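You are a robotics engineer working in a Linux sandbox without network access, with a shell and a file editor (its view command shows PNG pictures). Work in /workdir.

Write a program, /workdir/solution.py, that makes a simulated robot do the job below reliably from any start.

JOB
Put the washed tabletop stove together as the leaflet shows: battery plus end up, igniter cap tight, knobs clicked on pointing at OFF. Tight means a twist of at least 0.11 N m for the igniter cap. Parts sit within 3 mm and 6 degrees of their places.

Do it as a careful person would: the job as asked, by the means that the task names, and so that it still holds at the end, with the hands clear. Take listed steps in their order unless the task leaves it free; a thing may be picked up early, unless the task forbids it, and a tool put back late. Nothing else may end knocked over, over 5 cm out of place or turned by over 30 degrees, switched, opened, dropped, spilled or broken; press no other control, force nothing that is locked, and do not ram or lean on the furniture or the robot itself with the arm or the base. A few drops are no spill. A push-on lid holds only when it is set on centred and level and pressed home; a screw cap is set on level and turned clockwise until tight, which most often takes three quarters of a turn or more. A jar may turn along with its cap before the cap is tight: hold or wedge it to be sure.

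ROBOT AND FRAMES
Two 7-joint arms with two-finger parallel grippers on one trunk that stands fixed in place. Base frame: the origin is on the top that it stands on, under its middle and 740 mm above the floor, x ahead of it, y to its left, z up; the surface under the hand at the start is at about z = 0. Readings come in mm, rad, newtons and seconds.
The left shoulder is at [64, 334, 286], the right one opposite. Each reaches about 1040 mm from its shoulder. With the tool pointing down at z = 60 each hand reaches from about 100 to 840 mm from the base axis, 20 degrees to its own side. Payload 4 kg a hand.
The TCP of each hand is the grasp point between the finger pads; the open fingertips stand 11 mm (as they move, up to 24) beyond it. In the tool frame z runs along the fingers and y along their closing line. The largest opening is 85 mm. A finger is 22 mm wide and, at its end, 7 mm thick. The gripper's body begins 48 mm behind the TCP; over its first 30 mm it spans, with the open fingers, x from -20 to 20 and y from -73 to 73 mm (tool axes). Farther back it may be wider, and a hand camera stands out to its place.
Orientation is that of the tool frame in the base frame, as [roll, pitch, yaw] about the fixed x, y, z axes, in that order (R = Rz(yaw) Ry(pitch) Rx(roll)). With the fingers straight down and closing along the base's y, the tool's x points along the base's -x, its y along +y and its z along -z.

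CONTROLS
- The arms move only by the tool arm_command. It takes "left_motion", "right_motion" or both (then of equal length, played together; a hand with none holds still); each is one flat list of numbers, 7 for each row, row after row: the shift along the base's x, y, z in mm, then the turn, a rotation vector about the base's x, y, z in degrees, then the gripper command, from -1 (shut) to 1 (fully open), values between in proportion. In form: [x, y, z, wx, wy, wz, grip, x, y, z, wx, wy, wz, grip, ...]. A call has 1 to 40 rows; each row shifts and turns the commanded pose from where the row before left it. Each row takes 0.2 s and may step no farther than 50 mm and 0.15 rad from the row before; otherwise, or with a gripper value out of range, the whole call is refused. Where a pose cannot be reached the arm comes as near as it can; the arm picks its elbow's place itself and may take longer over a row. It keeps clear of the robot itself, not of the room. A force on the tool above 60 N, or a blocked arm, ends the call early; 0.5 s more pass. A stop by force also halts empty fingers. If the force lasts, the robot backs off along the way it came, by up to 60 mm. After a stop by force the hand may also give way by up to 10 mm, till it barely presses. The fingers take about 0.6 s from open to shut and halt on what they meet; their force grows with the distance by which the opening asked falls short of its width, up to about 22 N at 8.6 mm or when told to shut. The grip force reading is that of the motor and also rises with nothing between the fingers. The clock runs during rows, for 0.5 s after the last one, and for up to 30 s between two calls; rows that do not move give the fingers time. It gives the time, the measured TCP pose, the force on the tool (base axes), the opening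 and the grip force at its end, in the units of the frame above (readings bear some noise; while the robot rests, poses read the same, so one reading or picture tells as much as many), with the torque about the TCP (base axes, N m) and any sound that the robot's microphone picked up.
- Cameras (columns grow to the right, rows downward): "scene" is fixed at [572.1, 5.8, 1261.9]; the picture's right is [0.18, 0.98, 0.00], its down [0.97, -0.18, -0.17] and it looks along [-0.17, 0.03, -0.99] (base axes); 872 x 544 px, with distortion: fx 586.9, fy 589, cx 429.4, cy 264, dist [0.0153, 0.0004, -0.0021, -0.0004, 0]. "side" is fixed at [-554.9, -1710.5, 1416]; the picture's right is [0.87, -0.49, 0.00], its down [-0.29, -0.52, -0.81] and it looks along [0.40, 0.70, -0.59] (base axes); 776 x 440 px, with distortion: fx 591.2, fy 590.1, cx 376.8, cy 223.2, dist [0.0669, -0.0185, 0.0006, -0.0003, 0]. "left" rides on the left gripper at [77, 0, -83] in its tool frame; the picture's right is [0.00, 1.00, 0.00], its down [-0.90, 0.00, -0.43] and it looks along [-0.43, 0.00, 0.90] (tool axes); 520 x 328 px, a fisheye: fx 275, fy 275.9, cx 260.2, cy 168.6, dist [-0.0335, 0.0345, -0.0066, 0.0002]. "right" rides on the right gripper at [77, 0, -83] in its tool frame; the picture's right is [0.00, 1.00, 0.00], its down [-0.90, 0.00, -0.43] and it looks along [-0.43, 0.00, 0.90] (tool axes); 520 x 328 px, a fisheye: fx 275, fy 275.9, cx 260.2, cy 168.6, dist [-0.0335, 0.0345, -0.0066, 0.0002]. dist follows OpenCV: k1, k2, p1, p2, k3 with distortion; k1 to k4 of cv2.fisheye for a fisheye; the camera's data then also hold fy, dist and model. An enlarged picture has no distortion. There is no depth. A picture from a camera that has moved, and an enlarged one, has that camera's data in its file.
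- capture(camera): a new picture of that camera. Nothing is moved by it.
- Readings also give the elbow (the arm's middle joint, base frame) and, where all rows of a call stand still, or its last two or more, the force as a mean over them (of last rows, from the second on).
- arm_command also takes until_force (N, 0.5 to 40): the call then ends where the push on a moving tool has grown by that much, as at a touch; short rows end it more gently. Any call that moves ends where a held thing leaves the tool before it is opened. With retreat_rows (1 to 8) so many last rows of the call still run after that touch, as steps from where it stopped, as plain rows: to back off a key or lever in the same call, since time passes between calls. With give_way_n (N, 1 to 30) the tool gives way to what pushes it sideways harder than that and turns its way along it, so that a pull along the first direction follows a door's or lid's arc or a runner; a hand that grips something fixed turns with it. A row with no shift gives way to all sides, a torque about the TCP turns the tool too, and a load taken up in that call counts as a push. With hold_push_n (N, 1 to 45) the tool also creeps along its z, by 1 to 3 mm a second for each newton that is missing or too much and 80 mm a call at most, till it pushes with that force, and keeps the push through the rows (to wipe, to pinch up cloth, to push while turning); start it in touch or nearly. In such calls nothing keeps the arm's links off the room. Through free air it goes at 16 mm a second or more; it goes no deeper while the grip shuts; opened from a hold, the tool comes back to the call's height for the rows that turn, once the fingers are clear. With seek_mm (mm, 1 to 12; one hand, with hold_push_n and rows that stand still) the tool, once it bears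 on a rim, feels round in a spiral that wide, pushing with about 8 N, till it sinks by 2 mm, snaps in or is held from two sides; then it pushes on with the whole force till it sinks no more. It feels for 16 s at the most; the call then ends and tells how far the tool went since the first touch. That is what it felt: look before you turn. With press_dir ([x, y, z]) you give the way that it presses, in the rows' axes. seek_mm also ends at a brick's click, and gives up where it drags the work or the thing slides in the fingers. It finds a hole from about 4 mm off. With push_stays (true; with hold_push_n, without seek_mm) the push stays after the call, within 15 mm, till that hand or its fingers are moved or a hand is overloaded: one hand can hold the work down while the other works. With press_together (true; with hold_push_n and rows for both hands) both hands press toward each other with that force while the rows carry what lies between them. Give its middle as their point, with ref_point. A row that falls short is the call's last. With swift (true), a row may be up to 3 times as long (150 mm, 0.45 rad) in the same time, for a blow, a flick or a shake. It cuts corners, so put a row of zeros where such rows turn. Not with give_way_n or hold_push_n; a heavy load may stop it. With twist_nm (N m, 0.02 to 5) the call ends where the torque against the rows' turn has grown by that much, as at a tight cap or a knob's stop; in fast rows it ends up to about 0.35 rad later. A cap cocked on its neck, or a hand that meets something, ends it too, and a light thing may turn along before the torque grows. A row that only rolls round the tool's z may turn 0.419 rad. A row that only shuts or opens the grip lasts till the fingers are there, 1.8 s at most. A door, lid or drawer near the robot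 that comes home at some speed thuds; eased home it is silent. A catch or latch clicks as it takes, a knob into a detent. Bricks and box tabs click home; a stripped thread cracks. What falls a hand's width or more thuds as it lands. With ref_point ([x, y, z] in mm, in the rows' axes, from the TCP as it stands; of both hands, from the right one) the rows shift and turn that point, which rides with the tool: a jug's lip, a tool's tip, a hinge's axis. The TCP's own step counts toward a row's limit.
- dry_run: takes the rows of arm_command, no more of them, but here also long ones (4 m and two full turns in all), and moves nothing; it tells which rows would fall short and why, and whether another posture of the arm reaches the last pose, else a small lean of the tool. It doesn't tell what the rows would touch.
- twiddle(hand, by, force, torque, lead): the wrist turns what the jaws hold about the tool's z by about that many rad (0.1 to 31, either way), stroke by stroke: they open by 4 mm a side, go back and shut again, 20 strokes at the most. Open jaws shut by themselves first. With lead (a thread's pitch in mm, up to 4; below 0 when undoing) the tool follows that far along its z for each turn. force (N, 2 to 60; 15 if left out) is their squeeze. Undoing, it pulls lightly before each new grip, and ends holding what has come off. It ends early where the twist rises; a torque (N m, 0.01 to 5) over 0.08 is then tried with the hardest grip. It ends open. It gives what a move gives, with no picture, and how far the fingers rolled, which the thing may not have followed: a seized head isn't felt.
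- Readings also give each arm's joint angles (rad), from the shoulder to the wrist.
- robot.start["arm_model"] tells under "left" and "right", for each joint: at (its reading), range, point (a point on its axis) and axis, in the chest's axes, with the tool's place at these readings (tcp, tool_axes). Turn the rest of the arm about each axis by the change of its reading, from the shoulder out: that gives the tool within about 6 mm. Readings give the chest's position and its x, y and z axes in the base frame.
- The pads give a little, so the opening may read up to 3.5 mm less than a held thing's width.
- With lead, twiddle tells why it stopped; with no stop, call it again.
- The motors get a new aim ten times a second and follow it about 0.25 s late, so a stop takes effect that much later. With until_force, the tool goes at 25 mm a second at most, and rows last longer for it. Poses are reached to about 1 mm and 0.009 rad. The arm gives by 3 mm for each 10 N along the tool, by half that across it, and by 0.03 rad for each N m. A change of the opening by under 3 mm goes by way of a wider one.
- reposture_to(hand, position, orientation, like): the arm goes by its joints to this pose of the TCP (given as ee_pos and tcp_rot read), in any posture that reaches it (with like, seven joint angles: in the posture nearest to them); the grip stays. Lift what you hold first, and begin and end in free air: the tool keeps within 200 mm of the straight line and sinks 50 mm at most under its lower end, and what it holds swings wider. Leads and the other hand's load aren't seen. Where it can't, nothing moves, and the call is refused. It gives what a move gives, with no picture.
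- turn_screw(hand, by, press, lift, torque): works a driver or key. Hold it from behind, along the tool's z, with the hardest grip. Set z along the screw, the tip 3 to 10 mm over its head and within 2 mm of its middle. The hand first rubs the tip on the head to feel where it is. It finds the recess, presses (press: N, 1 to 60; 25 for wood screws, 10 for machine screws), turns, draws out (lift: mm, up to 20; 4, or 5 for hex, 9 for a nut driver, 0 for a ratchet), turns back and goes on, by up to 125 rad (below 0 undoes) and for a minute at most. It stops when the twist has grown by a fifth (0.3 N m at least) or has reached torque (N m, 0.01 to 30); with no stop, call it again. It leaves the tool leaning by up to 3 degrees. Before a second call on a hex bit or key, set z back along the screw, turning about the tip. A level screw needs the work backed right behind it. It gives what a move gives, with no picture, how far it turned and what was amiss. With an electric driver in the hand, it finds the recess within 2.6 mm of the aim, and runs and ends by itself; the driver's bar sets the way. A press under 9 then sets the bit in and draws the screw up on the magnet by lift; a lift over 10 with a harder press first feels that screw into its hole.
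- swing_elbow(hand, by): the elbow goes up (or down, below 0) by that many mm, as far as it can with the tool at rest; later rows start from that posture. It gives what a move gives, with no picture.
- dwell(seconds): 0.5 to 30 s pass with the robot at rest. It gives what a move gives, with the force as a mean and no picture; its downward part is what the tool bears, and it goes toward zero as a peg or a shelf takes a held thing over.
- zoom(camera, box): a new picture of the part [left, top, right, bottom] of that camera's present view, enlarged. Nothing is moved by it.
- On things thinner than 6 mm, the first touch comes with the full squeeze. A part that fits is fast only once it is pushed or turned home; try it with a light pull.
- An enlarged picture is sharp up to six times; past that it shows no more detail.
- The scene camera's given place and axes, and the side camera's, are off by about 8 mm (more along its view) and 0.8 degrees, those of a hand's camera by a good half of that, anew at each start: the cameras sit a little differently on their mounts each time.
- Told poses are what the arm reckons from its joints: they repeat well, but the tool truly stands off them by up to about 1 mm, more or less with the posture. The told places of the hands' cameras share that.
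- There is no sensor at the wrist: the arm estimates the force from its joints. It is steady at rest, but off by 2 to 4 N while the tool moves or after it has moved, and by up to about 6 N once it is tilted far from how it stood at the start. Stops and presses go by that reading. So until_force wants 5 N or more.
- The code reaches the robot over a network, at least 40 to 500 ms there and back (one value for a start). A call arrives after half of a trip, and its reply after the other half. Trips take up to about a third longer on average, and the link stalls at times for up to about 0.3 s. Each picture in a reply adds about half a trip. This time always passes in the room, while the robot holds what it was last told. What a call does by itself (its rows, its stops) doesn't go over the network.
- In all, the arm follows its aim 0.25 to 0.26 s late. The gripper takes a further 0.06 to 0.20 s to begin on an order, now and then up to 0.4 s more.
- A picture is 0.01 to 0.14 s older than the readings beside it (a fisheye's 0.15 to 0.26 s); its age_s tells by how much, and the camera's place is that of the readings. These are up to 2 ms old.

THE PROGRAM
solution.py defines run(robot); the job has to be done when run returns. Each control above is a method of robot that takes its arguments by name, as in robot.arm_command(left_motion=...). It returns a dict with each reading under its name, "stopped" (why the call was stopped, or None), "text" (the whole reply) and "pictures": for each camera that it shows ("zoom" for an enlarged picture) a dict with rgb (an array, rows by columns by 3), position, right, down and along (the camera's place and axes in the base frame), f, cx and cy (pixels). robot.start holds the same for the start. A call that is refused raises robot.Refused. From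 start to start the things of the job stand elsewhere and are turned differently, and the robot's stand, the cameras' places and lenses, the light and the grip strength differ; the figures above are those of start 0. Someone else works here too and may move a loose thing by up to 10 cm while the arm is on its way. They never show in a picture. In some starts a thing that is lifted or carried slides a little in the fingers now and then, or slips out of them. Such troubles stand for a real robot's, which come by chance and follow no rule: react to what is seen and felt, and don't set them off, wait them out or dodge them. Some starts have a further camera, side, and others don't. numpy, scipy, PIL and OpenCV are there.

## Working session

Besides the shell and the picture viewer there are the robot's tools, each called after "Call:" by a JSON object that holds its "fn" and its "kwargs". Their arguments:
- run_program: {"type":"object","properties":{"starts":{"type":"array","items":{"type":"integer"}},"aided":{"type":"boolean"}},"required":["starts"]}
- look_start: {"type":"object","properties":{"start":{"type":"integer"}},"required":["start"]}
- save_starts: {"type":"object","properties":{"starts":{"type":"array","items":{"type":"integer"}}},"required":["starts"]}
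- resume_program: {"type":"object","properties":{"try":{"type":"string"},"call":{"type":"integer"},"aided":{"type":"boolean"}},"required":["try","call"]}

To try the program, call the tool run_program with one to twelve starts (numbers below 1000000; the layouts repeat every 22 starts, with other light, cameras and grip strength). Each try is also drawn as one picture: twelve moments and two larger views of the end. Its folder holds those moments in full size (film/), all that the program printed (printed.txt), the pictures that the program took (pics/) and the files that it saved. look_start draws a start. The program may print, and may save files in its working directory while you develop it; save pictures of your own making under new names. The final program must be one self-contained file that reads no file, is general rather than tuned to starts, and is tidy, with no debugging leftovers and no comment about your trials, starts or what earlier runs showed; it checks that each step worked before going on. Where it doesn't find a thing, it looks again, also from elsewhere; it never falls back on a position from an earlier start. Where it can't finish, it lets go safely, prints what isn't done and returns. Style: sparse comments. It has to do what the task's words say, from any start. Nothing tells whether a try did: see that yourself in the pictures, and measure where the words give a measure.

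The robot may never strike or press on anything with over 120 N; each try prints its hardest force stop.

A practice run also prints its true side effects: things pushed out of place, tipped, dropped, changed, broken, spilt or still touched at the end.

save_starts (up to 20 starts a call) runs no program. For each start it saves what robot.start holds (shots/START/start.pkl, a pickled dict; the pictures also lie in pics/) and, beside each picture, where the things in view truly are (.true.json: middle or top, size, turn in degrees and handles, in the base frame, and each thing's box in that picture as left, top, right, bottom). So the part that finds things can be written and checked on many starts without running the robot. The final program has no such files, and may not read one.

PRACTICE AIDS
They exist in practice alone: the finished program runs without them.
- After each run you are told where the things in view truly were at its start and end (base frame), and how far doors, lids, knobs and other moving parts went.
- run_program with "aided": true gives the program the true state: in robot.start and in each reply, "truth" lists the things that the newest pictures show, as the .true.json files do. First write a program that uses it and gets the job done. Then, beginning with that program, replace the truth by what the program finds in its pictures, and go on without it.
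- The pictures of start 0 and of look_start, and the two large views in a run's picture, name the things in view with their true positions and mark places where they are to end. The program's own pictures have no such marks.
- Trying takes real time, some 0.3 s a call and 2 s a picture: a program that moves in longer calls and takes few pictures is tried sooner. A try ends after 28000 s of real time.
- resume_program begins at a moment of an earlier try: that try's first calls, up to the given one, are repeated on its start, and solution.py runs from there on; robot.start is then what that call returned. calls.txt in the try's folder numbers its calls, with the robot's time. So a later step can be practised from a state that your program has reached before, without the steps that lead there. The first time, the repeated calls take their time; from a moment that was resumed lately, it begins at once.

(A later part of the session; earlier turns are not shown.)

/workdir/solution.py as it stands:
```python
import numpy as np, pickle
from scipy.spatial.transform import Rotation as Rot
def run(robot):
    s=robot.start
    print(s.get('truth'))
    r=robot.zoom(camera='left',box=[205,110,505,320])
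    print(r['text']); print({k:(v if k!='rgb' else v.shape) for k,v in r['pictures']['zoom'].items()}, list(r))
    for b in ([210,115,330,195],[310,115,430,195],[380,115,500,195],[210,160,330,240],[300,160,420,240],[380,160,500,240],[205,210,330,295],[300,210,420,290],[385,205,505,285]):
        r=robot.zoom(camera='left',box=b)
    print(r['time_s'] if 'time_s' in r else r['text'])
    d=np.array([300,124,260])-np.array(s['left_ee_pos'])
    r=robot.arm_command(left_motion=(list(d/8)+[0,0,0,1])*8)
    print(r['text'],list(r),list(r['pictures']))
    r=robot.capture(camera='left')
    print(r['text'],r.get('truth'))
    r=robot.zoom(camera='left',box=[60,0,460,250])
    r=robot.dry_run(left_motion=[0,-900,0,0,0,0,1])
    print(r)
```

Call:
{"fn": "run_program", "kwargs": {"starts": [0], "aided": true}}

```text
start 0: the program ran to its end; ended at 3 s after 14 calls; force stops 0; side effects: none; picture: runs/004_start0/film.png
truly, at the start (base frame, mm): tabletop stove middle [329.0, 124.0, 46.0], turned -89.0 degrees; drip pan middle [242.0, 618.0, 8.0], turned 3.0 degrees; burner head middle [122.0, -79.0, 13.0], turned -179.0 degrees; flame ring middle [454.0, -165.0, 7.0], turned 64.0 degrees; burner cap middle [330.0, -150.0, 6.0], turned -83.0 degrees; pan support middle [194.0, 444.0, 30.0], turned -81.0 degrees; knob bezel middle [117.0, -451.0, 5.0], turned -170.0 degrees; drip pan middle [443.0, 646.0, 8.0], turned -113.0 degrees; burner head middle [192.0, -236.0, 13.0], turned 89.0 degrees; flame ring middle [367.0, -248.0, 7.0], turned -84.0 degrees; burner cap middle [470.0, -256.0, 6.0], turned -82.0 degrees; pan support middle [429.0, 459.0, 30.0], turned 84.0 degrees; knob bezel middle [441.0, -443.0, 5.0], turned -64.0 degrees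; wok ring middle [621.0, -205.0, 20.0], turned 10.0 degrees; battery middle [438.0, -340.0, 25.0], turned -166.0 degrees; stove knob middle [256.0, -351.0, 14.0], turned 25.0 degrees
truly, at the end (base frame, mm): tabletop stove middle [329.0, 124.0, 46.0], turned -89.0 degrees; drip pan middle [242.0, 618.0, 8.0], turned 3.0 degrees; burner head middle [122.0, -79.0, 13.0], turned -179.0 degrees; flame ring middle [454.0, -165.0, 7.0], turned 64.0 degrees; burner cap middle [330.0, -150.0, 6.0], turned -83.0 degrees; pan support middle [194.0, 444.0, 30.0], turned -81.0 degrees; knob bezel middle [117.0, -451.0, 5.0], turned -170.0 degrees; drip pan middle [443.0, 646.0, 8.0], turned -113.0 degrees; burner head middle [192.0, -236.0, 13.0], turned 89.0 degrees; flame ring middle [367.0, -248.0, 7.0], turned -84.0 degrees; burner cap middle [470.0, -256.0, 6.0], turned -82.0 degrees; pan support middle [429.0, 459.0, 30.0], turned 84.0 degrees; knob bezel middle [441.0, -443.0, 5.0], turned -64.0 degrees; wok ring middle [621.0, -205.0, 20.0], turned 10.0 degrees; battery middle [438.0, -340.0, 25.0], turned -166.0 degrees; stove knob middle [256.0, -351.0, 14.0], turned 25.0 degrees
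4 at its end (1 is at the shoulder); short by 471.0 mm and 0.0 rad; no clear posture reaches the last pose from here)', 'left hand would fall short': 'row 1 (row 1: joint 4 at its end (1 is at the shoulder); short by 471.0 mm and 0.0 rad; no clear posture reaches the last pose from here)', 'truth': [{'name': 'tabletop stove', 'centre': [329.0, 124.0, 46.0], 'size': [420.0, 250.0, 92.0], 'yaw': -89.0, 'tilt': 0, 'foot_top_z': [0.0, 92.0]}, {'name': 'drip pan', 'centre': [242.0, 618.0, 8.0], 'size': [124.0, 124.0, 16.0], 'yaw': 3.0, 'tilt': 0, 'foot_top_z': [0.0, 16.0]}, {'name': 'burner head', 'centre': [122.0, -79.0, 13.0], 'size': [50.0, 50.0, 25.0], 'yaw': -179.0, 'tilt': 0, 'foot_top_z': [0.0, 25.0]}, {'name': 'flame ring', 'centre': [454.0, -165.0, 7.0], 'size': [50.0, 50.0, 13.0], 'yaw': 64.0, 'tilt': 0, 'foot_top_z': [0.0, 13.0]}, {'name': 'burner cap', 'centre': [330.0, -150.0, 6.0], 'size': [52.0, 52.0, 12.0], 'yaw': -83.0, 'tilt': 0, 'foot_top_z': [0.0, 12.0]}, {'name': 'pan support', 'centre': [194.0, 444.0, 30.0], 'size': [142.0, 142.0, 60.0], 'yaw': -81.0, 'tilt': 0, 'foot_top_z': [0.0, 60.0]}, {'name': 'knob bezel', 'centre': [117.0, -451.0, 5.0], 'size': [46.0, 46.0, 9.0], 'yaw': -170.0, 'tilt': 0, 'foot_top_z': [0.0, 9.0]}, {'name': 'drip pan', 'centre': [443.0, 646.0, 8.0], 'size': [124.0, 124.0, 16.0], 'yaw': -113.0, 'tilt': 0, 'foot_top_z': [0.0, 16.0]}, {'name': 'burner head', 'centre': [192.0, -236.0, 13.0], 'size': [50.0, 50.0, 25.0], 'yaw': 89.0, 'tilt': 0, 'foot_top_z': [0.0, 25.0]}, {'name': 'flame ring', 'centre': [367.0, -248.0, 7.0], 'size': [50.0, 50.0, 13.0], 'yaw': -84.0, 'tilt': 0, 'foot_top_z': [0.0, 13.0]}, {'name': 'burner cap', 'centre': [470.0, -256.0, 6.0], 'size': [52.0, 52.0, 12.0], 'yaw': -82.0, 'tilt': 0, 'foot_top_z': [0.0, 12.0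]}, {'name': 'pan support', 'centre': [429.0, 459.0, 30.0], 'size': [142.0, 142.0, 60.0], 'yaw': 84.0, 'tilt': 0, 'foot_top_z': [0.0, 60.0]}, {'name': 'knob bezel', 'centre': [441.0, -443.0, 5.0], 'size': [46.0, 46.0, 9.0], 'yaw': -64.0, 'tilt': 0, 'foot_top_z': [0.0, 9.0]}, {'name': 'wok ring', 'centre': [621.0, -205.0, 20.0], 'size': [132.0, 132.0, 40.0], 'yaw': 10.0, 'tilt': 0, 'foot_top_z': [0.0, 40.0]}, {'name': 'battery', 'centre': [438.0, -340.0, 25.0], 'size': [14.0, 14.0, 50.0], 'yaw': -166.0, 'tilt': 0, 'foot_top_z': [0.0, 50.0]}, {'name': 'stove knob', 'centre': [256.0, -351.0, 14.0], 'size': [36.0, 36.0, 28.0], 'yaw': 25.0, 'tilt': 0, 'foot_top_z': [0.0, 28.0]}], 'pictures': {}}
```

```bash
cd /workdir/runs/004_start0; ls . pics film; cut -c1-900 printed.txt; cat calls.txt | cut -c1-300; python3 -c "
import cv2,glob
for f in sorted(glob.glob('pics/*.png')): print(f,cv2.imread(f).shape)
"
```

```text
.:
calls.txt
film
film.png
pics
printed.txt
solution.py

film:
00_0s.png
01_0s.png
02_0s.png
03_0s.png
04_0s.png
05_0s.png
06_3s.png
07_3s.png
08_3s.png
09_3s.png
10_3s.png
11_3s.png

pics:
000_left.json
000_left.png
000_right.json
000_right.png
000_scene.json
000_scene.png
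000_side.json
000_side.png
001_zoom.json
001_zoom.png
002_zoom.json
002_zoom.png
003_zoom.json
003_zoom.png
004_zoom.json
004_zoom.png
005_zoom.json
005_zoom.png
006_zoom.json
006_zoom.png
007_zoom.json
007_zoom.png
008_zoom.json
008_zoom.png
009_zoom.json
009_zoom.png
010_zoom.json
010_zoom.png
012_left.json
012_left.png
013_zoom.json
013_zoom.png
[{'name': 'tabletop stove', 'centre': [329.0, 124.0, 46.0], 'size': [420.0, 250.0, 92.0], 'yaw': -89.0, 'tilt': 0, 'foot_top_z': [0.0, 92.0]}, {'name': 'drip pan', 'centre': [242.0, 618.0, 8.0], 'size': [124.0, 124.0, 16.0], 'yaw': 3.0, 'tilt': 0, 'foot_top_z': [0.0, 16.0]}, {'name': 'burner head', 'centre': [122.0, -79.0, 13.0], 'size': [50.0, 50.0, 25.0], 'yaw': -179.0, 'tilt': 0, 'foot_top_z': [0.0, 25.0]}, {'name': 'flame ring', 'centre': [454.0, -165.0, 7.0], 'size': [50.0, 50.0, 13.0], 'yaw': 64.0, 'tilt': 0, 'foot_top_z': [0.0, 13.0]}, {'name': 'burner cap', 'centre': [330.0, -150.0, 6.0], 'size': [52.0, 52.0, 12.0], 'yaw': -83.0, 'tilt': 0, 'foot_top_z': [0.0, 12.0]}, {'name': 'pan support', 'centre': [194.0, 444.0, 30.0], 'size': [142.0, 142.0, 60.0], 'yaw': -81.0, 'tilt': 0, 'foot_top_z': [0.0, 60.0]}, {'name': 'knob bezel', 'centre': [117.0, -451.0, 5.0], 'size': [46.0, 46.0, 
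1.10 times; it has an f, cx and cy of its own
{'position': array([382.7, -10.2, 464.5]), 'right': array([-1.5e-03,  1.0e+00,  4.0e-04]), 'down': array([0.9034, 0.0012, 0.4288]), 'along': array([ 0.4288,  0.001 , -0.9034]), 'f': 303.8, 'cx': 69.6, 'cy': 167.5, 'age_s': 0.229, 'rgb': (520, 520, 3)} ['stopped', 'text', '1.10 times; it has an f, cx and cy of its own', 'truth', 'pictures']
2.14 times; it has an f, cx and cy of its own
time_s: 3.1
left_ee_pos: [299.5, 124.3, 260.3]
left_tcp_rot: [3.141, 0.002, 3.141]
left_contact_force: [-0.4, 0.7, 1.0]
left_wrist_torque: [0.01, -0.04, -0.08]
left_opening: 85.2
left_grip_force: 0.1
left_joint angles: [0.862, 0.072, 0.168, 1.946, -0.012, 1.124, 2.452]
left_elbow: [84.1, 310.0, 705.1]
right_ee_pos: [370.2, -534.9, 326.9]
right_tcp_rot: [3.142, 0.0, -3.138]
right_contact_force: [-0.1, -0.2, 0.9]
right_wrist_torque: [0.18, -0.07, -0.11]
right_opening: 85.2
right_grip_force: 0.0
right_joint angles: [-0.169, 0.157, 0.497, 1.639, -0.077, 1.367, -2.461]
right_elbow: [126.9, -348.0, 700.8]
left joints allow a turn about the tool's z of: [0.524, -5.585]
chest position: [-0.2, 0.1, 285.6]
chest axes: [[1.0, 0.0, 0.0], [0.0, 1.0, 0.0], [0.0, 0.0, 1.0]] ['stopped', 'text', 'time_s', 'left_ee_pos', 'left_tcp_rot', 'left_contact_force', 'left_wrist_torque', 'left_opening', 'left_grip_force', 'left_joint angles', 'left_elbow', 'right_ee_pos', 'right_tcp_rot', 'right_contact_force', 'right_wrist_torque', 'right_opening', 'right_grip_force', 'right_joint angles', 'right_elbow', "left joints allow a turn about the tool's z of", 'chest position', 'chest axes', 'truth', 'pictures'] []
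taken [{'name': 'tabletop stove', 'centre': [329.0, 124.0, 46.0], 'size': [420.0, 250.0, 92.0], 'yaw': -89.0, 'tilt': 0, 'foot_top_z': [0.0, 92.0]}, {'name': 'drip pan', 'centre': [242.0, 618.0, 8.0], 'size': [124.0, 124.0, 16.0], 'yaw': 3.0, 'tilt': 0, 'foot_top_z': [0.0, 16.0]}, {'name': 'burner head', 'centre': [122.0, -79.0, 13.0], 'size': [50.0, 50.0, 25.0], 'yaw': -179.0, 'tilt': 0, 'foot_top_z': [0.0, 25.0]}, {'name': 'flame ring', 'centre': [454.0, -165.0, 7.0], 'size': [50.0, 50.0, 13.0], 'yaw': 64.0, 'tilt': 0, 'foot_top_z': [0.0, 13.0]}, {'name': 'burner cap', 'centre': [330.0, -150.0, 6.0], 'size': [52.0, 52.0, 12.0], 'yaw': -83.0, 'tilt': 0, 'foot_top_z': [0.0, 12.0]}, {'name': 'pan support', 'centre': [194.0, 444.0, 30.0], 'size': [142.0, 142.0, 60.0], 'yaw': -81.0, 'tilt': 0, 'foot_top_z': [0.0, 60.0]}, {'name': 'knob bezel', 'centre': [117.0, -451.0, 5.0], 'size': [46.0, 
{'stopped': None, 'text': 'left hand would fall short: row 1 (row 1: joint 4 at its end (1 is at the shoulder); short by 471.0 mm and 0.0 rad; no clear posture reaches the last pose from here)', 'left hand would fall short': 'row 1 (row 1: joint 4 at its end (1 is at the shoulder); short by 471.0 mm and 0.0 rad; no clear posture reaches the last pose from here)', 'truth': [{'name': 'tabletop stove', 'centre': [329.0, 124.0, 46.0], 'size': [420.0, 250.0, 92.0], 'yaw': -89.0, 'tilt': 0, 'foot_top_z': [0.0, 92.0]}, {'name': 'drip pan', 'centre': [242.0, 618.0, 8.0], 'size': [124.0, 124.0, 16.0], 'yaw': 3.0, 'tilt': 0, 'foot_top_z': [0.0, 16.0]}, {'name': 'burner head', 'centre': [122.0, -79.0, 13.0], 'size': [50.0, 50.0, 25.0], 'yaw': -179.0, 'tilt': 0, 'foot_top_z': [0.0, 25.0]}, {'name': 'flame ring', 'centre': [454.0, -165.0, 7.0], 'size': [50.0, 50.0, 13.0], 'yaw': 64.0, 'tilt': 0, 'foo
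1 0.1 s zoom
2 0.2 s zoom
3 0.3 s zoom
4 0.3 s zoom
5 0.4 s zoom
6 0.5 s zoom
7 0.6 s zoom
8 0.7 s zoom
9 0.8 s zoom
10 0.9 s zoom
11 3.1 s arm_command
12 3.2 s capture
13 3.3 s zoom
14 3.4 s dry_run
pics/000_left.png (328, 520, 3)
pics/000_right.png (328, 520, 3)
pics/000_scene.png (544, 872, 3)
pics/000_side.png (440, 776, 3)
pics/001_zoom.png (520, 520, 3)
pics/002_zoom.png (520, 520, 3)
pics/003_zoom.png (520, 520, 3)
pics/004_zoom.png (520, 520, 3)
pics/005_zoom.png (520, 520, 3)
pics/006_zoom.png (520, 520, 3)
pics/007_zoom.png (520, 520, 3)
pics/008_zoom.png (520, 520, 3)
pics/009_zoom.png (520, 520, 3)
pics/010_zoom.png (520, 520, 3)
pics/012_left.png (328, 520, 3)
pics/013_zoom.png (520, 520, 3)
```

```bash
cd /workdir; cat > dev/mont.py <<'E'
import sys,cv2,numpy as np
# mont.py out cols size [rot] files...
out,cols,size=sys.argv[1],int(sys.argv[2]),int(sys.argv[3]);fs=sys.argv[4:]
rot=False;gam=1
if fs[0]=='rot': rot=True;fs=fs[1:]
if fs[0]=='gam': gam=0.6;fs=fs[1:]
ims=[]
for f in fs:
    im=cv2.imread(f)
    if rot: im=im[::-1,::-1].copy()
    if gam!=1: im=((im/255.)**gam*255).astype('u1')
    s=size/im.shape[1]
    if s!=1: im=cv2.resize(im,None,fx=s,fy=s,interpolation=cv2.INTER_AREA if s<1 else cv2.INTER_CUBIC)
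    cv2.putText(im,f.split('/')[-1][:-4],(3,14),0,0.45,(0,255,255),1)
    ims.append(im)
H=max(i.shape[0] for i in ims)
ims=[np.pad(i,((0,H-i.shape[0]),(0,size-i.shape[1]),(0,0))) for i in ims]
while len(ims)%cols: ims.append(0*ims[0])
cv2.imwrite(out,np.vstack([np.hstack(ims[i:i+cols]) for i in range(0,len(ims),cols)]))
E
python3 dev/mont.py pics/m.png 3 520 rot runs/004_start0/pics/00[2-9]_zoom.png runs/004_start0/pics/010_zoom.png; cat runs/004_start0/pics/00[23]_zoom.json
```

```text
{"position": [382.6, -10.2, 464.5], "right": [-0.0014, 1.0, 0.0004], "down": [0.9035, 0.0011, 0.4287], "along": [0.4287, 0.0009, -0.9035], "f": 1152.5, "cx": 215.8, "cy": 319.4, "age_s": 0.219}{"position": [382.7, -10.3, 464.5], "right": [-0.0013, 1.0, 0.0004], "down": [0.9034, 0.001, 0.4288], "along": [0.4288, 0.0009, -0.9034], "f": 952.2, "cx": -175.1, "cy": 316.0, "age_s": 0.218}
```

View /workdir/pics/m.png

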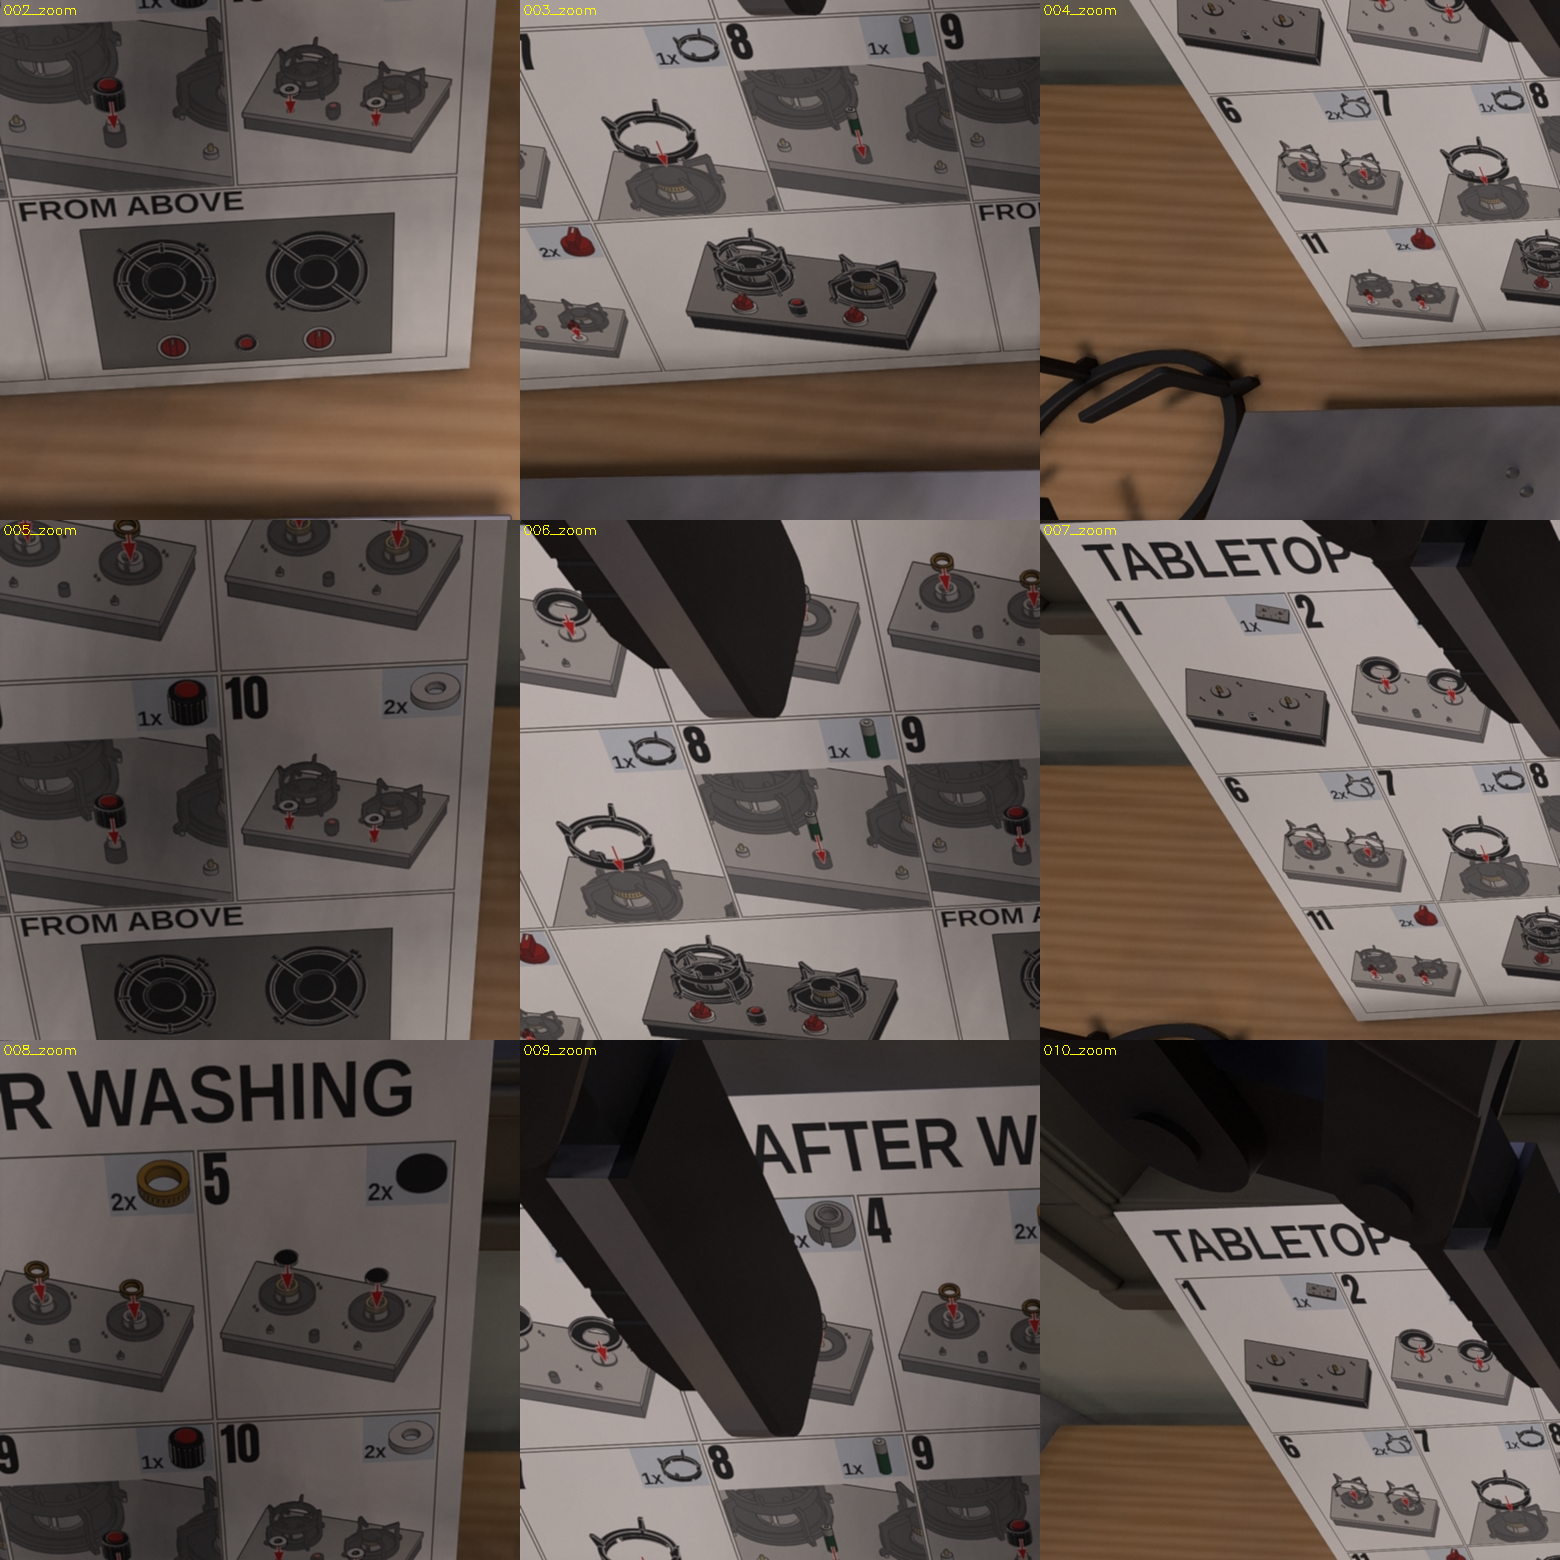

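```bash
cd /workdir; cat > dev/lib0.py <<'E'
import numpy as np, pickle, cv2, json
from scipy.spatial.transform import Rotation as Rot
R0=np.diag([-1.,1,-1])
def rz(deg): return Rot.from_euler('z',deg,degrees=True).as_matrix()
def ry(deg): return Rot.from_euler('y',deg,degrees=True).as_matrix()
def down(psi,tilt=0): return rz(psi)@ry(-tilt)@R0
class Bot:
    def __init__(s,robot):
        s.robot=robot; s.last=robot.start; s.grip={'left':1,'right':1}; s.n=0; s.log=[]
        if 'left_ee_pos' not in s.last: s.last=robot.dwell(seconds=0.5)
        s.cam={}
        for h in ('left','right'):
            c=robot.start.get('pictures',{}).get(h) or robot.capture(camera=h)['pictures'][h]
            p,R=s.pose(h)
            s.grip[h]=1 if s.last[h+'_opening']>84 else (-1 if s.last[h+'_grip_force']>10 else s.last[h+'_opening']/42.5-1)
            s.cam[h]=dict(c,t=R.T@(c['position']-p),R=R.T@np.array([c['right'],c['down'],c['along']]).T)
    def pose(s,h): return np.array(s.last[h+'_ee_pos']),Rot.from_euler('xyz',s.last[h+'_tcp_rot']).as_matrix()
    def show(s,h,tag=''):
        r=s.last
        print(tag,r['time_s'],r[h+'_ee_pos'],r[h+'_tcp_rot'],'F',r[h+'_contact_force'],'T',r[h+'_wrist_torque'],'op',r[h+'_opening'],r[h+'_grip_force'],'q',r[h+'_joint angles'],r['stopped'],{k:v for k,v in r.items() if not k.startswith(('left','right','chest','time_s','text','truth','pictures','stopped'))})
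    def rows(s,h,rows,**kw):
        s.last=s.robot.arm_command(**{h+'_motion':[float(x) for r in rows for x in r]},**kw); return s.last
    def move(s,h,p,R=None,step=45,**kw):
        p0,Rc=s.pose(h); d=np.array(p,float)-p0
        w=np.zeros(3) if R is None else Rot.from_matrix(R@Rc.T).as_rotvec(degrees=True)
        n=int(max(1,np.ceil(np.linalg.norm(d)/step),np.ceil(np.linalg.norm(w)/8.4)))
        r=s.rows(h,[[*(d/n),*(w/n),s.grip[h]]]*n,**kw)
        return r
    def open(s,h,mm):
        s.grip[h]=mm/42.5-1; return s.rows(h,[[0]*6+[s.grip[h]]])
    def px(s,h,P):
        c=s.cam[h];p,R=s.pose(h)
        q=((np.atleast_2d(P)-p)@R-c['t'])@c['R']
        r=np.hypot(q[:,0],q[:,1])+1e-9;th=np.arctan2(r,q[:,2]);k=c['dist']
        td=th*(1+k[0]*th**2+k[1]*th**4+k[2]*th**6+k[3]*th**8)
        return np.c_[c['f']*td*q[:,0]/r+c['cx'],c['fy']*td*q[:,1]/r+c['cy']],np.linalg.norm(q,axis=1)
    def zoom(s,h,P,rad,name):
        (u,),(d,)=s.px(h,P); e=rad/d*s.cam[h]['f']
        box=[int(max(0,u[0]-e)),int(max(0,u[1]-e)),int(min(520,u[0]+e)),int(min(328,u[1]+e))]
        try: r=s.robot.zoom(camera=h,box=box)
        except s.robot.Refused as x: print('refused',box,x); return
        return s.keep(h,r['pictures']['zoom'],name,r)
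    def cap(s,h,name):
        r=s.robot.capture(camera=h); return s.keep(h,r['pictures'][h],name,r)
    def keep(s,h,c,name,r):
        c=dict(c)
        if h in s.cam: c['tcp'],c['Rt']=s.pose(h); c['opening']=s.last[h+'_opening']
        c['hand']=h; c['truth']=r.get('truth')
        cv2.imwrite(f'z_{s.n:03d}_{name}.png',c['rgb'][...,::-1]); 
        pickle.dump({k:v for k,v in c.items() if k!='rgb'},open(f'z_{s.n:03d}_{name}.pkl','wb')); s.n+=1
        return c
E
cat > dev/e1.py <<'E'
def run(robot):
    b=Bot(robot)
    h='left'
    # leaflet
    b.move(h,[440,170,260],down(0,15)); b.show(h); b.cap(h,'leaf')
    for box in ([130,20,260,150],[250,20,380,150],[130,100,260,230],[250,100,380,230]):
        r=robot.zoom(camera=h,box=box); b.keep(h,r['pictures']['zoom'],'leafz',r)
    S=np.array([329,124,0.]); A=rz(-89)
    for nm,q,rad in (('burnL',[-110,35,55],90),('burnL',[-110,35,55],40),('stemL',[-105,-88,55],35),('tube',[0,-88,60],30),('stemR',[105,-88,55],35),('burnR',[110,35,55],90)):
        P=S+A@np.array(q)
        b.move(h,P+[40,0,70],down(0)); b.show(h,nm); b.zoom(h,P,rad,nm)
    for nm,q,rad in (('burnL',[-110,35,60],40),('stemL',[-105,-88,55],35),('tube',[0,-88,60],30)):
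        P=S+A@np.array(q)
        b.move(h,P+[0,50,55],down(-90,25)); b.show(h,nm); b.zoom(h,P,rad,nm+'s')
    b.move(h,[330,300,200],down(0))
    for nm,P,rad in (('sup',[429,459,30],90),('pan',[443,646,8],75)):
        P=np.array(P)
        b.move(h,P+[0,0,130],down(0)); b.show(h,nm); b.zoom(h,P,rad,nm)
        b.move(h,[P[0]-90,P[1],110],down(0,25)); b.show(h,nm); b.zoom(h,P,rad,nm+'s')
    b.move(h,[400,500,250],down(0))
    h='right'
    for nm,P,rad in (('head',[192,-236,13],35),('ring',[367,-248,7],35),('cap',[470,-256,6],35),('bez',[441,-443,5],35),('wok',[621,-205,20],80),('bat',[438,-340,25],35),('knob',[256,-351,14],30),('ign',[310,-337,14],30),('white',[378,-333,10],35)):
        P=np.array(P)
        b.move(h,[P[0]+(40 if rad<50 else 0),P[1],90 if rad<50 else 140],down(0)); b.show(h,nm); b.zoom(h,P,rad,nm)
        if P[0]>300: b.move(h,[P[0]-80,P[1],85],down(0,25))
        else: b.move(h,[P[0]-10,P[1]-80,85],down(80,25))
        b.show(h,nm); b.zoom(h,P,rad,nm+'s')
E
cat dev/lib0.py dev/e1.py > solution.py
```

```text
(no output)
```

Call:
{"fn": "run_program", "kwargs": {"starts": [0], "aided": true}}

```text
start 0: the program ran to its end; ended at 69 s after 70 calls; force stops 0; side effects: pressed on wall right with the arm or base; picture: runs/005_start0/film.png
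truly, at the start (base frame, mm): tabletop stove middle [329.0, 124.0, 46.0], turned -89.0 degrees; drip pan middle [242.0, 618.0, 8.0], turned 3.0 degrees; burner head middle [122.0, -79.0, 13.0], turned -179.0 degrees; flame ring middle [454.0, -165.0, 7.0], turned 64.0 degrees; burner cap middle [330.0, -150.0, 6.0], turned -83.0 degrees; pan support middle [194.0, 444.0, 30.0], turned -81.0 degrees; knob bezel middle [117.0, -451.0, 5.0], turned -170.0 degrees; drip pan middle [443.0, 646.0, 8.0], turned -113.0 degrees; burner head middle [192.0, -236.0, 13.0], turned 89.0 degrees; flame ring middle [367.0, -248.0, 7.0], turned -84.0 degrees; burner cap middle [470.0, -256.0, 6.0], turned -82.0 degrees; pan support middle [429.0, 459.0, 30.0], turned 84.0 degrees; knob bezel middle [441.0, -443.0, 5.0], turned -64.0 degrees; wok ring middle [621.0, -205.0, 20.0], turned 10.0 degrees; battery middle [438.0, -340.0, 25.0], turned -166.0 degrees; stove knob middle [256.0, -351.0, 14.0], turned 25.0 degrees
truly, at the end (base frame, mm): tabletop stove middle [329.0, 124.0, 46.0], turned -89.0 degrees; drip pan middle [242.0, 618.0, 8.0], turned 3.0 degrees; burner head middle [122.0, -79.0, 13.0], turned -179.0 degrees; flame ring middle [454.0, -165.0, 7.0], turned 64.0 degrees; burner cap middle [330.0, -150.0, 6.0], turned -83.0 degrees; pan support middle [194.0, 444.0, 30.0], turned -81.0 degrees; knob bezel middle [117.0, -451.0, 5.0], turned -170.0 degrees; drip pan middle [443.0, 646.0, 8.0], turned -113.0 degrees; burner head middle [192.0, -236.0, 13.0], turned 89.0 degrees; flame ring middle [367.0, -248.0, 7.0], turned -84.0 degrees; burner cap middle [470.0, -256.0, 6.0], turned -82.0 degrees; pan support middle [429.0, 459.0, 30.0], turned 84.0 degrees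; knob bezel middle [441.0, -443.0, 5.0], turned -64.0 degrees; wok ring middle [621.0, -205.0, 20.0], turned 10.0 degrees; battery middle [438.0, -340.0, 25.0], turned -166.0 degrees; stove knob middle [256.0, -351.0, 14.0], turned 25.0 degrees
None {'hardest press of base, trunk or arm so far': '117 N', 'stops so far': 3}
wok 49.2 [620.9, -204.8, 140.0] [-3.138, -0.002, 3.136] F [-2.3, -1.6, -0.1] T [0.14, -0.26, -0.12] op 85.2 0.0 q [0.784, 1.126, 1.407, 1.285, -1.096, 1.552, -2.688] None {'hardest press of base, trunk or arm so far': '117 N', 'stops so far': 3}
wok 50.7 [541.4, -205.3, 85.2] [-3.142, 0.438, -3.136] F [-0.9, -0.5, 3.1] T [0.2, 0.26, -0.09] op 85.2 0.1 q [1.175, 1.063, 1.424, 2.121, -1.592, 0.935, -2.103] None {'hardest press of base, trunk or arm so far': '117 N', 'stops so far': 3}
bat 52.2 [477.9, -339.7, 90.4] [3.138, 0.005, 3.136] F [-1.9, 0.1, 0.7] T [-0.01, -0.22, -0.09] op 85.2 0.1 q [0.775, 1.011, 1.417, 1.944, -1.086, 1.251, -2.1] None {'hardest press of base, trunk or arm so far': '117 N', 'stops so far': 3}
bat 53.9 [389.9, -340.1, 86.2] [-3.135, 0.319, -3.14] F [-1.2, -1.2, -0.1] T [0.42, 0.27, -0.2] op 85.2 0.0 q [0.902, 0.749, 1.436, 2.534, -1.525, 0.841, -1.463] None {'hardest press of base, trunk or arm so far': '117 N', 'stops so far': 3}
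knob 55.2 [296.4, -351.0, 90.9] [3.14, 0.005, -3.136] F [-1.7, -1.3, 0.8] T [0.38, -0.19, -0.01] op 85.2 0.0 q [0.908, 0.674, 1.491, 2.501, -0.977, 0.855, -1.81] None {'hardest press of base, trunk or arm so far': '117 N', 'stops so far': 3}
knob 61.5 [246.5, -431.0, 84.0] [-3.138, 0.429, -1.753] F [-1.9, 0.3, 1.1] T [0.22, -0.04, -0.12] op 85.2 0.1 q [-1.78, 0.929, -1.29, 2.353, 0.712, 0.785, -1.778] None {'hardest press of base, trunk or arm so far': '117 N', 'stops so far': 3}
ign 64.4 [350.1, -337.7, 90.2] [3.136, -0.002, -3.14] F [-1.3, -0.4, -0.1] T [0.19, -0.19, 0.05] op 85.2 0.0 q [-0.026, 0.36, 0.014, 2.311, -0.023, 0.475, -3.079] None {'hardest press of base, trunk or arm so far': '117 N', 'stops so far': 3}
ign 65.7 [314.3, -337.6, 88.9] [3.138, 0.122, 3.141] F [-0.8, -0.7, 1.7] T [0.09, 0.2, -0.2] op 85.2 0.0 q [-0.04, 0.265, 0.005, 2.531, -0.045, 0.223, -3.053] None {'hardest press of base, trunk or arm so far': '117 N', 'stops so far': 3}
white 66.9 [419.0, -332.6, 90.0] [3.141, 0.002, 3.14] F [-3.4, -2.4, 0.3] T [0.25, -0.45, -0.02] op 85.2 0.0 q [0.202, 0.466, 0.286, 2.112, -0.229, 0.592, -2.901] None {'hardest press of base, trunk or arm so far': '117 N', 'stops so far': 3}
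white 69.1 [354.2, -333.2, 88.0] [3.14, 0.235, -3.138] F [-1.7, -0.4, 1.0] T [0.4, -0.03, -0.06] op 85.2 0.2 q [0.033, 0.3, 0.068, 2.527, -0.34, 0.086, -2.773] None {'hardest press of base, trunk or arm so far': '117 N', 'stops so far': 3}
```

```bash
cd /workdir; d=$(ls -d runs/* | tail -1); echo $d; ls $d | tr '\n' ' '; cut -c1-260 $d/printed.txt
```

```text
runs/005_start0
calls.txt film film.png pics printed.txt solution.py z_000_leaf.pkl z_000_leaf.png z_001_leafz.pkl z_001_leafz.png z_002_leafz.pkl z_002_leafz.png z_003_leafz.pkl z_003_leafz.png z_004_leafz.pkl z_004_leafz.png z_005_burnL.pkl z_005_burnL.png z_006_burnL.pkl z_006_burnL.png z_007_stemL.pkl z_007_stemL.png z_008_tube.pkl z_008_tube.png z_009_stemR.pkl z_009_stemR.png z_010_burnR.pkl z_010_burnR.png z_011_burnLs.pkl z_011_burnLs.png z_012_stemLs.pkl z_012_stemLs.png z_013_tubes.pkl z_013_tubes.png z_014_sup.pkl z_014_sup.png z_015_sups.pkl z_015_sups.png z_016_pan.pkl z_016_pan.png z_017_pans.pkl z_017_pans.png z_018_head.pkl z_018_head.png z_019_heads.pkl z_019_heads.png z_020_ring.pkl z_020_ring.png z_021_rings.pkl z_021_rings.png z_022_cap.pkl z_022_cap.png z_023_caps.pkl z_023_caps.png z_024_bez.pkl z_024_bez.png z_025_bezs.pkl z_025_bezs.png z_026_wok.pkl z_026_wok.png z_027_woks.pkl z_027_woks.png z_028_bat.pkl z_028_bat.png z_029_bats.pkl z_029_bats.png z_030_knob.pkl z_030_knob.png z_031_knobs.pkl z_031_knobs.png z_032_ign.pkl z_032_ign.png z_033_igns.pkl z_033_igns.png z_034_white.pkl z_034_white.png z_035_whites.pkl z_035_whites.png  1.8 [439.5, 169.9, 260.2] [-3.137, 0.257, 3.14] F [0.0, 1.2, 1.4] T [0.16, 0.22, -0.1] op 85.2 0.1 q [0.707, 0.14, 0.258, 1.906, 0.093, 0.869, 2.637] None {}
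burnL 3.8 [402.1, 234.5, 124.3] [3.133, 0.005, 3.14] F [-0.1, 0.9, 0.9] T [0.11, 0.02, -0.11] op 85.2 0.0 q [0.387, 0.377, 0.141, 2.082, -0.066, 0.686, 2.941] None {}
burnL 4.7 [402.3, 234.5, 125.6] [3.141, 0.005, 3.14] F [0.9, 0.8, 0.8] T [0.05, 0.18, -0.17] op 85.2 0.2 q [0.375, 0.374, 0.136, 2.08, -0.075, 0.688, 2.953] None {}
stemL 6.0 [278.6, 227.5, 124.9] [-3.135, 0.0, -3.135] F [0.0, 0.4, 2.4] T [-0.02, -0.05, -0.01] op 85.2 0.1 q [0.421, 0.176, -0.005, 2.403, -0.01, 0.56, 2.719] None {}
tube 7.5 [281.3, 122.1, 129.3] [3.138, -0.005, 3.14] F [0.4, 0.5, 2.1] T [0.15, 0.18, 0.06] op 85.2 0.1 q [0.677, 0.284, -0.086, 2.215, 0.038, 0.651, 2.353] None {}
stemR 8.9 [282.6, 18.0, 125.3] [3.138, -0.003, 3.14] F [-0.5, -0.4, 1.0] T [0.09, -0.12, 0.07] op 85.2 0.0 q [0.883, 0.431, -0.086, 1.979, 0.049, 0.737, 2.149] None {}
burnR 10.3 [406.3, 14.8, 124.6] [-3.14, 0.0, 3.14] F [-1.4, -0.4, 1.1] T [0.3, -0.24, -0.07] op 85.2 0.0 q [0.691, 0.579, -0.066, 1.702, 0.047, 0.862, 2.368] None {}
burnL 14.6 [365.1, 270.7, 116.2] [-3.122, 0.424, 1.663] F [1.2, 0.5, -0.4] T [0.18, 0.26, -0.12] op 85.2 0.1 q [-0.665, 1.913, -2.466, 2.25, 1.269, 2.047, 3.061] None {}
stemL 16.2 [257.9, 276.5, 111.1] [-3.135, 0.428, 1.587] F [0.5, 0.5, 0.3] T [0.14, 0.06, -0.12] op 85.2 0.0 q [-0.951, 1.682, -2.271, 2.531, 1.068, 1.621, 3.037] None {}
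tube 17.0 [258.4, 273.6, 111.1] [-3.135, 0.431, 1.586] F [-0.3, 0.6, 0.8] T [0.14, -0.04, -0.12] op 85.2 0.1 q [-0.97, 1.655, -2.229, 2.531, 1.082, 1.573, 3.058] None {}
sup 21.5 [429.1, 458.7, 158.6] [-3.134, 0.001, 3.14] F [1.5, -0.9, 2.6] T [0.21, 0.12, 0.03] op 85.2 0.0 q [-1.134, 1.197, -1.763, 1.888, 1.152, 1.62, 2.34] None {'the left upper arm leant on something, up to 33 N': '', 'hardest press of base, trunk or arm so 
sup 23.3 [427.2, 450.6, 156.9] [-3.135, 0.028, 3.119] F [0.3, 0.7, -0.3] T [0.04, 0.08, -0.05] op 85.2 0.1 q [-1.138, 1.192, -1.77, 1.929, 1.162, 1.588, 2.327] stopped in row 2 (left hand): the arm was blocked (upper arm on something outside); the commanded po
pan 25.4 [434.5, 456.4, 156.4] [-3.142, 0.031, 3.089] F [0.2, -0.4, 1.9] T [0.31, 0.08, -0.07] op 85.2 0.0 q [-1.138, 1.185, -1.751, 1.909, 1.169, 1.58, 2.381] stopped in row 2 (left hand): the arm was blocked (upper arm on something outside); the commanded po
pan 27.4 [435.7, 454.8, 155.8] [3.14, 0.049, 3.065] F [-0.6, -0.3, 0.5] T [0.23, -0.15, -0.09] op 85.2 0.1 q [-1.143, 1.178, -1.749, 1.923, 1.176, 1.557, 2.4] stopped in row 2 (left hand): the arm was blocked (upper arm on something outside); the commanded pos
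head 33.7 [255.6, -285.4, 129.1] [-3.138, -0.002, -3.138] F [-2.4, -0.7, -0.1] T [0.18, -0.28, -0.24] op 85.2 0.1 q [1.431, 0.696, 1.88, 2.529, -0.789, 1.026, -2.124] None {'hardest press of base, trunk or arm so far': '117 N', 'stops so far': 3}
head 34.7 [255.6, -285.4, 129.1] [-3.138, -0.002, -3.138] F [-1.5, -2.3, 0.7] T [0.34, -0.28, -0.23] op 85.2 0.0 q [1.398, 0.782, 1.934, 2.529, -0.819, 1.117, -2.037] None {'hardest press of base, trunk or arm so far': '117 N', 'stops so far': 3}
ring 36.3 [407.0, -248.1, 89.7] [3.136, 0.0, -3.14] F [-2.4, 0.3, 1.6] T [0.04, -0.35, -0.27] op 85.2 0.1 q [1.112, 0.995, 1.515, 2.142, -1.098, 1.234, -2.208] None {'hardest press of base, trunk or arm so far': '117 N', 'stops so far': 3}
ring 37.7 [344.5, -248.1, 88.8] [-3.14, 0.225, -3.137] F [-1.8, -0.6, 2.4] T [0.27, 0.03, -0.14] op 85.2 0.0 q [1.346, 1.019, 1.763, 2.529, -1.318, 1.147, -1.899] None {'hardest press of base, trunk or arm so far': '117 N', 'stops so far': 3}
cap 39.6 [511.5, -255.9, 89.4] [3.141, -0.002, 3.14] F [-0.4, -1.1, 1.1] T [0.04, 0.04, 0.01] op 85.2 0.0 q [0.923, 1.143, 1.499, 1.803, -1.164, 1.414, -2.313] None {'hardest press of base, trunk or arm so far': '117 N', 'stops so far': 3}
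cap 41.0 [402.3, -256.6, 86.0] [-3.14, 0.395, -3.138] F [-1.6, -1.8, 2.6] T [0.34, 0.12, 0.16] op 85.2 0.0 q [1.262, 1.089, 1.709, 2.538, -1.587, 1.152, -1.745] None {'hardest press of base, trunk or arm so far': '117 N', 'stops so far': 3}
bez 43.4 [481.7, -442.5, 89.3] [-3.138, -0.007, 3.138] F [-1.3, 0.5, -0.1] T [0.03, -0.19, -0.09] op 85.2 0.0 q [0.531, 1.122, 1.508, 1.873, -1.148, 1.386, -1.857] None {'hardest press of base, trunk or arm so far': '117 N', 'stops so far': 3}
bez 46.3 [378.7, -443.5, 85.6] [3.138, 0.37, 3.142] F [-1.6, 0.0, 1.2] T [0.05, -0.07, -0.13] op 85.2 0.1 q [0.318, 0.602, 1.169, 2.529, -1.588, 0.782, -1.0] None {'hardest press of base, trunk or arm so far': '117 N', 'stops so far': 3}
wok 49.2 [620.9, -204.8, 140.0] [-3.138, -0.002, 3.136] F [-2.3, -1.6, -0.1] T [0.14, -0.26, -0.12] op 85.2 0.0 q [0.784, 1.126, 1.407, 1.285, -1.096, 1.552, -2.688] None {'hardest press of base, trunk or arm so far': '117 N', 'stops so far': 3}
wok 50.7 [541.4, -205.3, 85.2] [-3.142, 0.438, -3.136] F [-0.9, -0.5, 3.1] T [0.2, 0.26, -0.09] op 85.2 0.1 q [1.175, 1.063, 1.424, 2.121, -1.592, 0.935, -2.103] None {'hardest press of base, trunk or arm so far': '117 N', 'stops so far': 3}
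bat 52.2 [477.9, -339.7, 90.4] [3.138, 0.005, 3.136] F [-1.9, 0.1, 0.7] T [-0.01, -0.22, -0.09] op 85.2 0.1 q [0.775, 1.011, 1.417, 1.944, -1.086, 1.251, -2.1] None {'hardest press of base, trunk or arm so far': '117 N', 'stops so far': 3}
bat 53.9 [389.9, -340.1, 86.2] [-3.135, 0.319, -3.14] F [-1.2, -1.2, -0.1] T [0.42, 0.27, -0.2] op 85.2 0.0 q [0.902, 0.749, 1.436, 2.534, -1.525, 0.841, -1.463] None {'hardest press of base, trunk or arm so far': '117 N', 'stops so far': 3}
knob 55.2 [296.4, -351.0, 90.9] [3.14, 0.005, -3.136] F [-1.7, -1.3, 0.8] T [0.38, -0.19, -0.01] op 85.2 0.0 q [0.908, 0.674, 1.491, 2.501, -0.977, 0.855, -1.81] None {'hardest press of base, trunk or arm so far': '117 N', 'stops so far': 3}
knob 61.5 [246.5, -431.0, 84.0] [-3.138, 0.429, -1.753] F [-1.9, 0.3, 1.1] T [0.22, -0.04, -0.12] op 85.2 0.1 q [-1.78, 0.929, -1.29, 2.353, 0.712, 0.785, -1.778] None {'hardest press of base, trunk or arm so far': '117 N', 'stops so far': 3}
ign 64.4 [350.1, -337.7, 90.2] [3.136, -0.002, -3.14] F [-1.3, -0.4, -0.1] T [0.19, -0.19, 0.05] op 85.2 0.0 q [-0.026, 0.36, 0.014, 2.311, -0.023, 0.475, -3.079] None {'hardest press of base, trunk or arm so far': '117 N', 'stops so far': 3}
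ign 65.7 [314.3, -337.6, 88.9] [3.138, 0.122, 3.141] F [-0.8, -0.7, 1.7] T [0.09, 0.2, -0.2] op 85.2 0.0 q [-0.04, 0.265, 0.005, 2.531, -0.045, 0.223, -3.053] None {'hardest press of base, trunk or arm so far': '117 N', 'stops so far': 3}
white 66.9 [419.0, -332.6, 90.0] [3.141, 0.002, 3.14] F [-3.4, -2.4, 0.3] T [0.25, -0.45, -0.02] op 85.2 0.0 q [0.202, 0.466, 0.286, 2.112, -0.229, 0.592, -2.901] None {'hardest press of base, trunk or arm so far': '117 N', 'stops so far': 3}
white 69.1 [354.2, -333.2, 88.0] [3.14, 0.235, -3.138] F [-1.7, -0.4, 1.0] T [0.4, -0.03, -0.06] op 85.2 0.2 q [0.033, 0.3, 0.068, 2.527, -0.34, 0.086, -2.773] None {'hardest press of base, trunk or arm so far': '117 N', 'stops so far': 3}
```

```bash
cd /workdir; d=runs/005_start0; python3 dev/mont.py pics/m.png 3 520 rot $d/z_00[5-9]*.png $d/z_01[0-2]*.png $d/z_014*.png;  python3 dev/mont.py pics/m2.png 4 480 rot gam $d/z_018*.png $d/z_02*.png $d/z_03[0-4]*.png; python3 dev/mont.py pics/m3.png 2 700 rot gam $d/z_00[1-4]*.png
```

```text
(no output)
```

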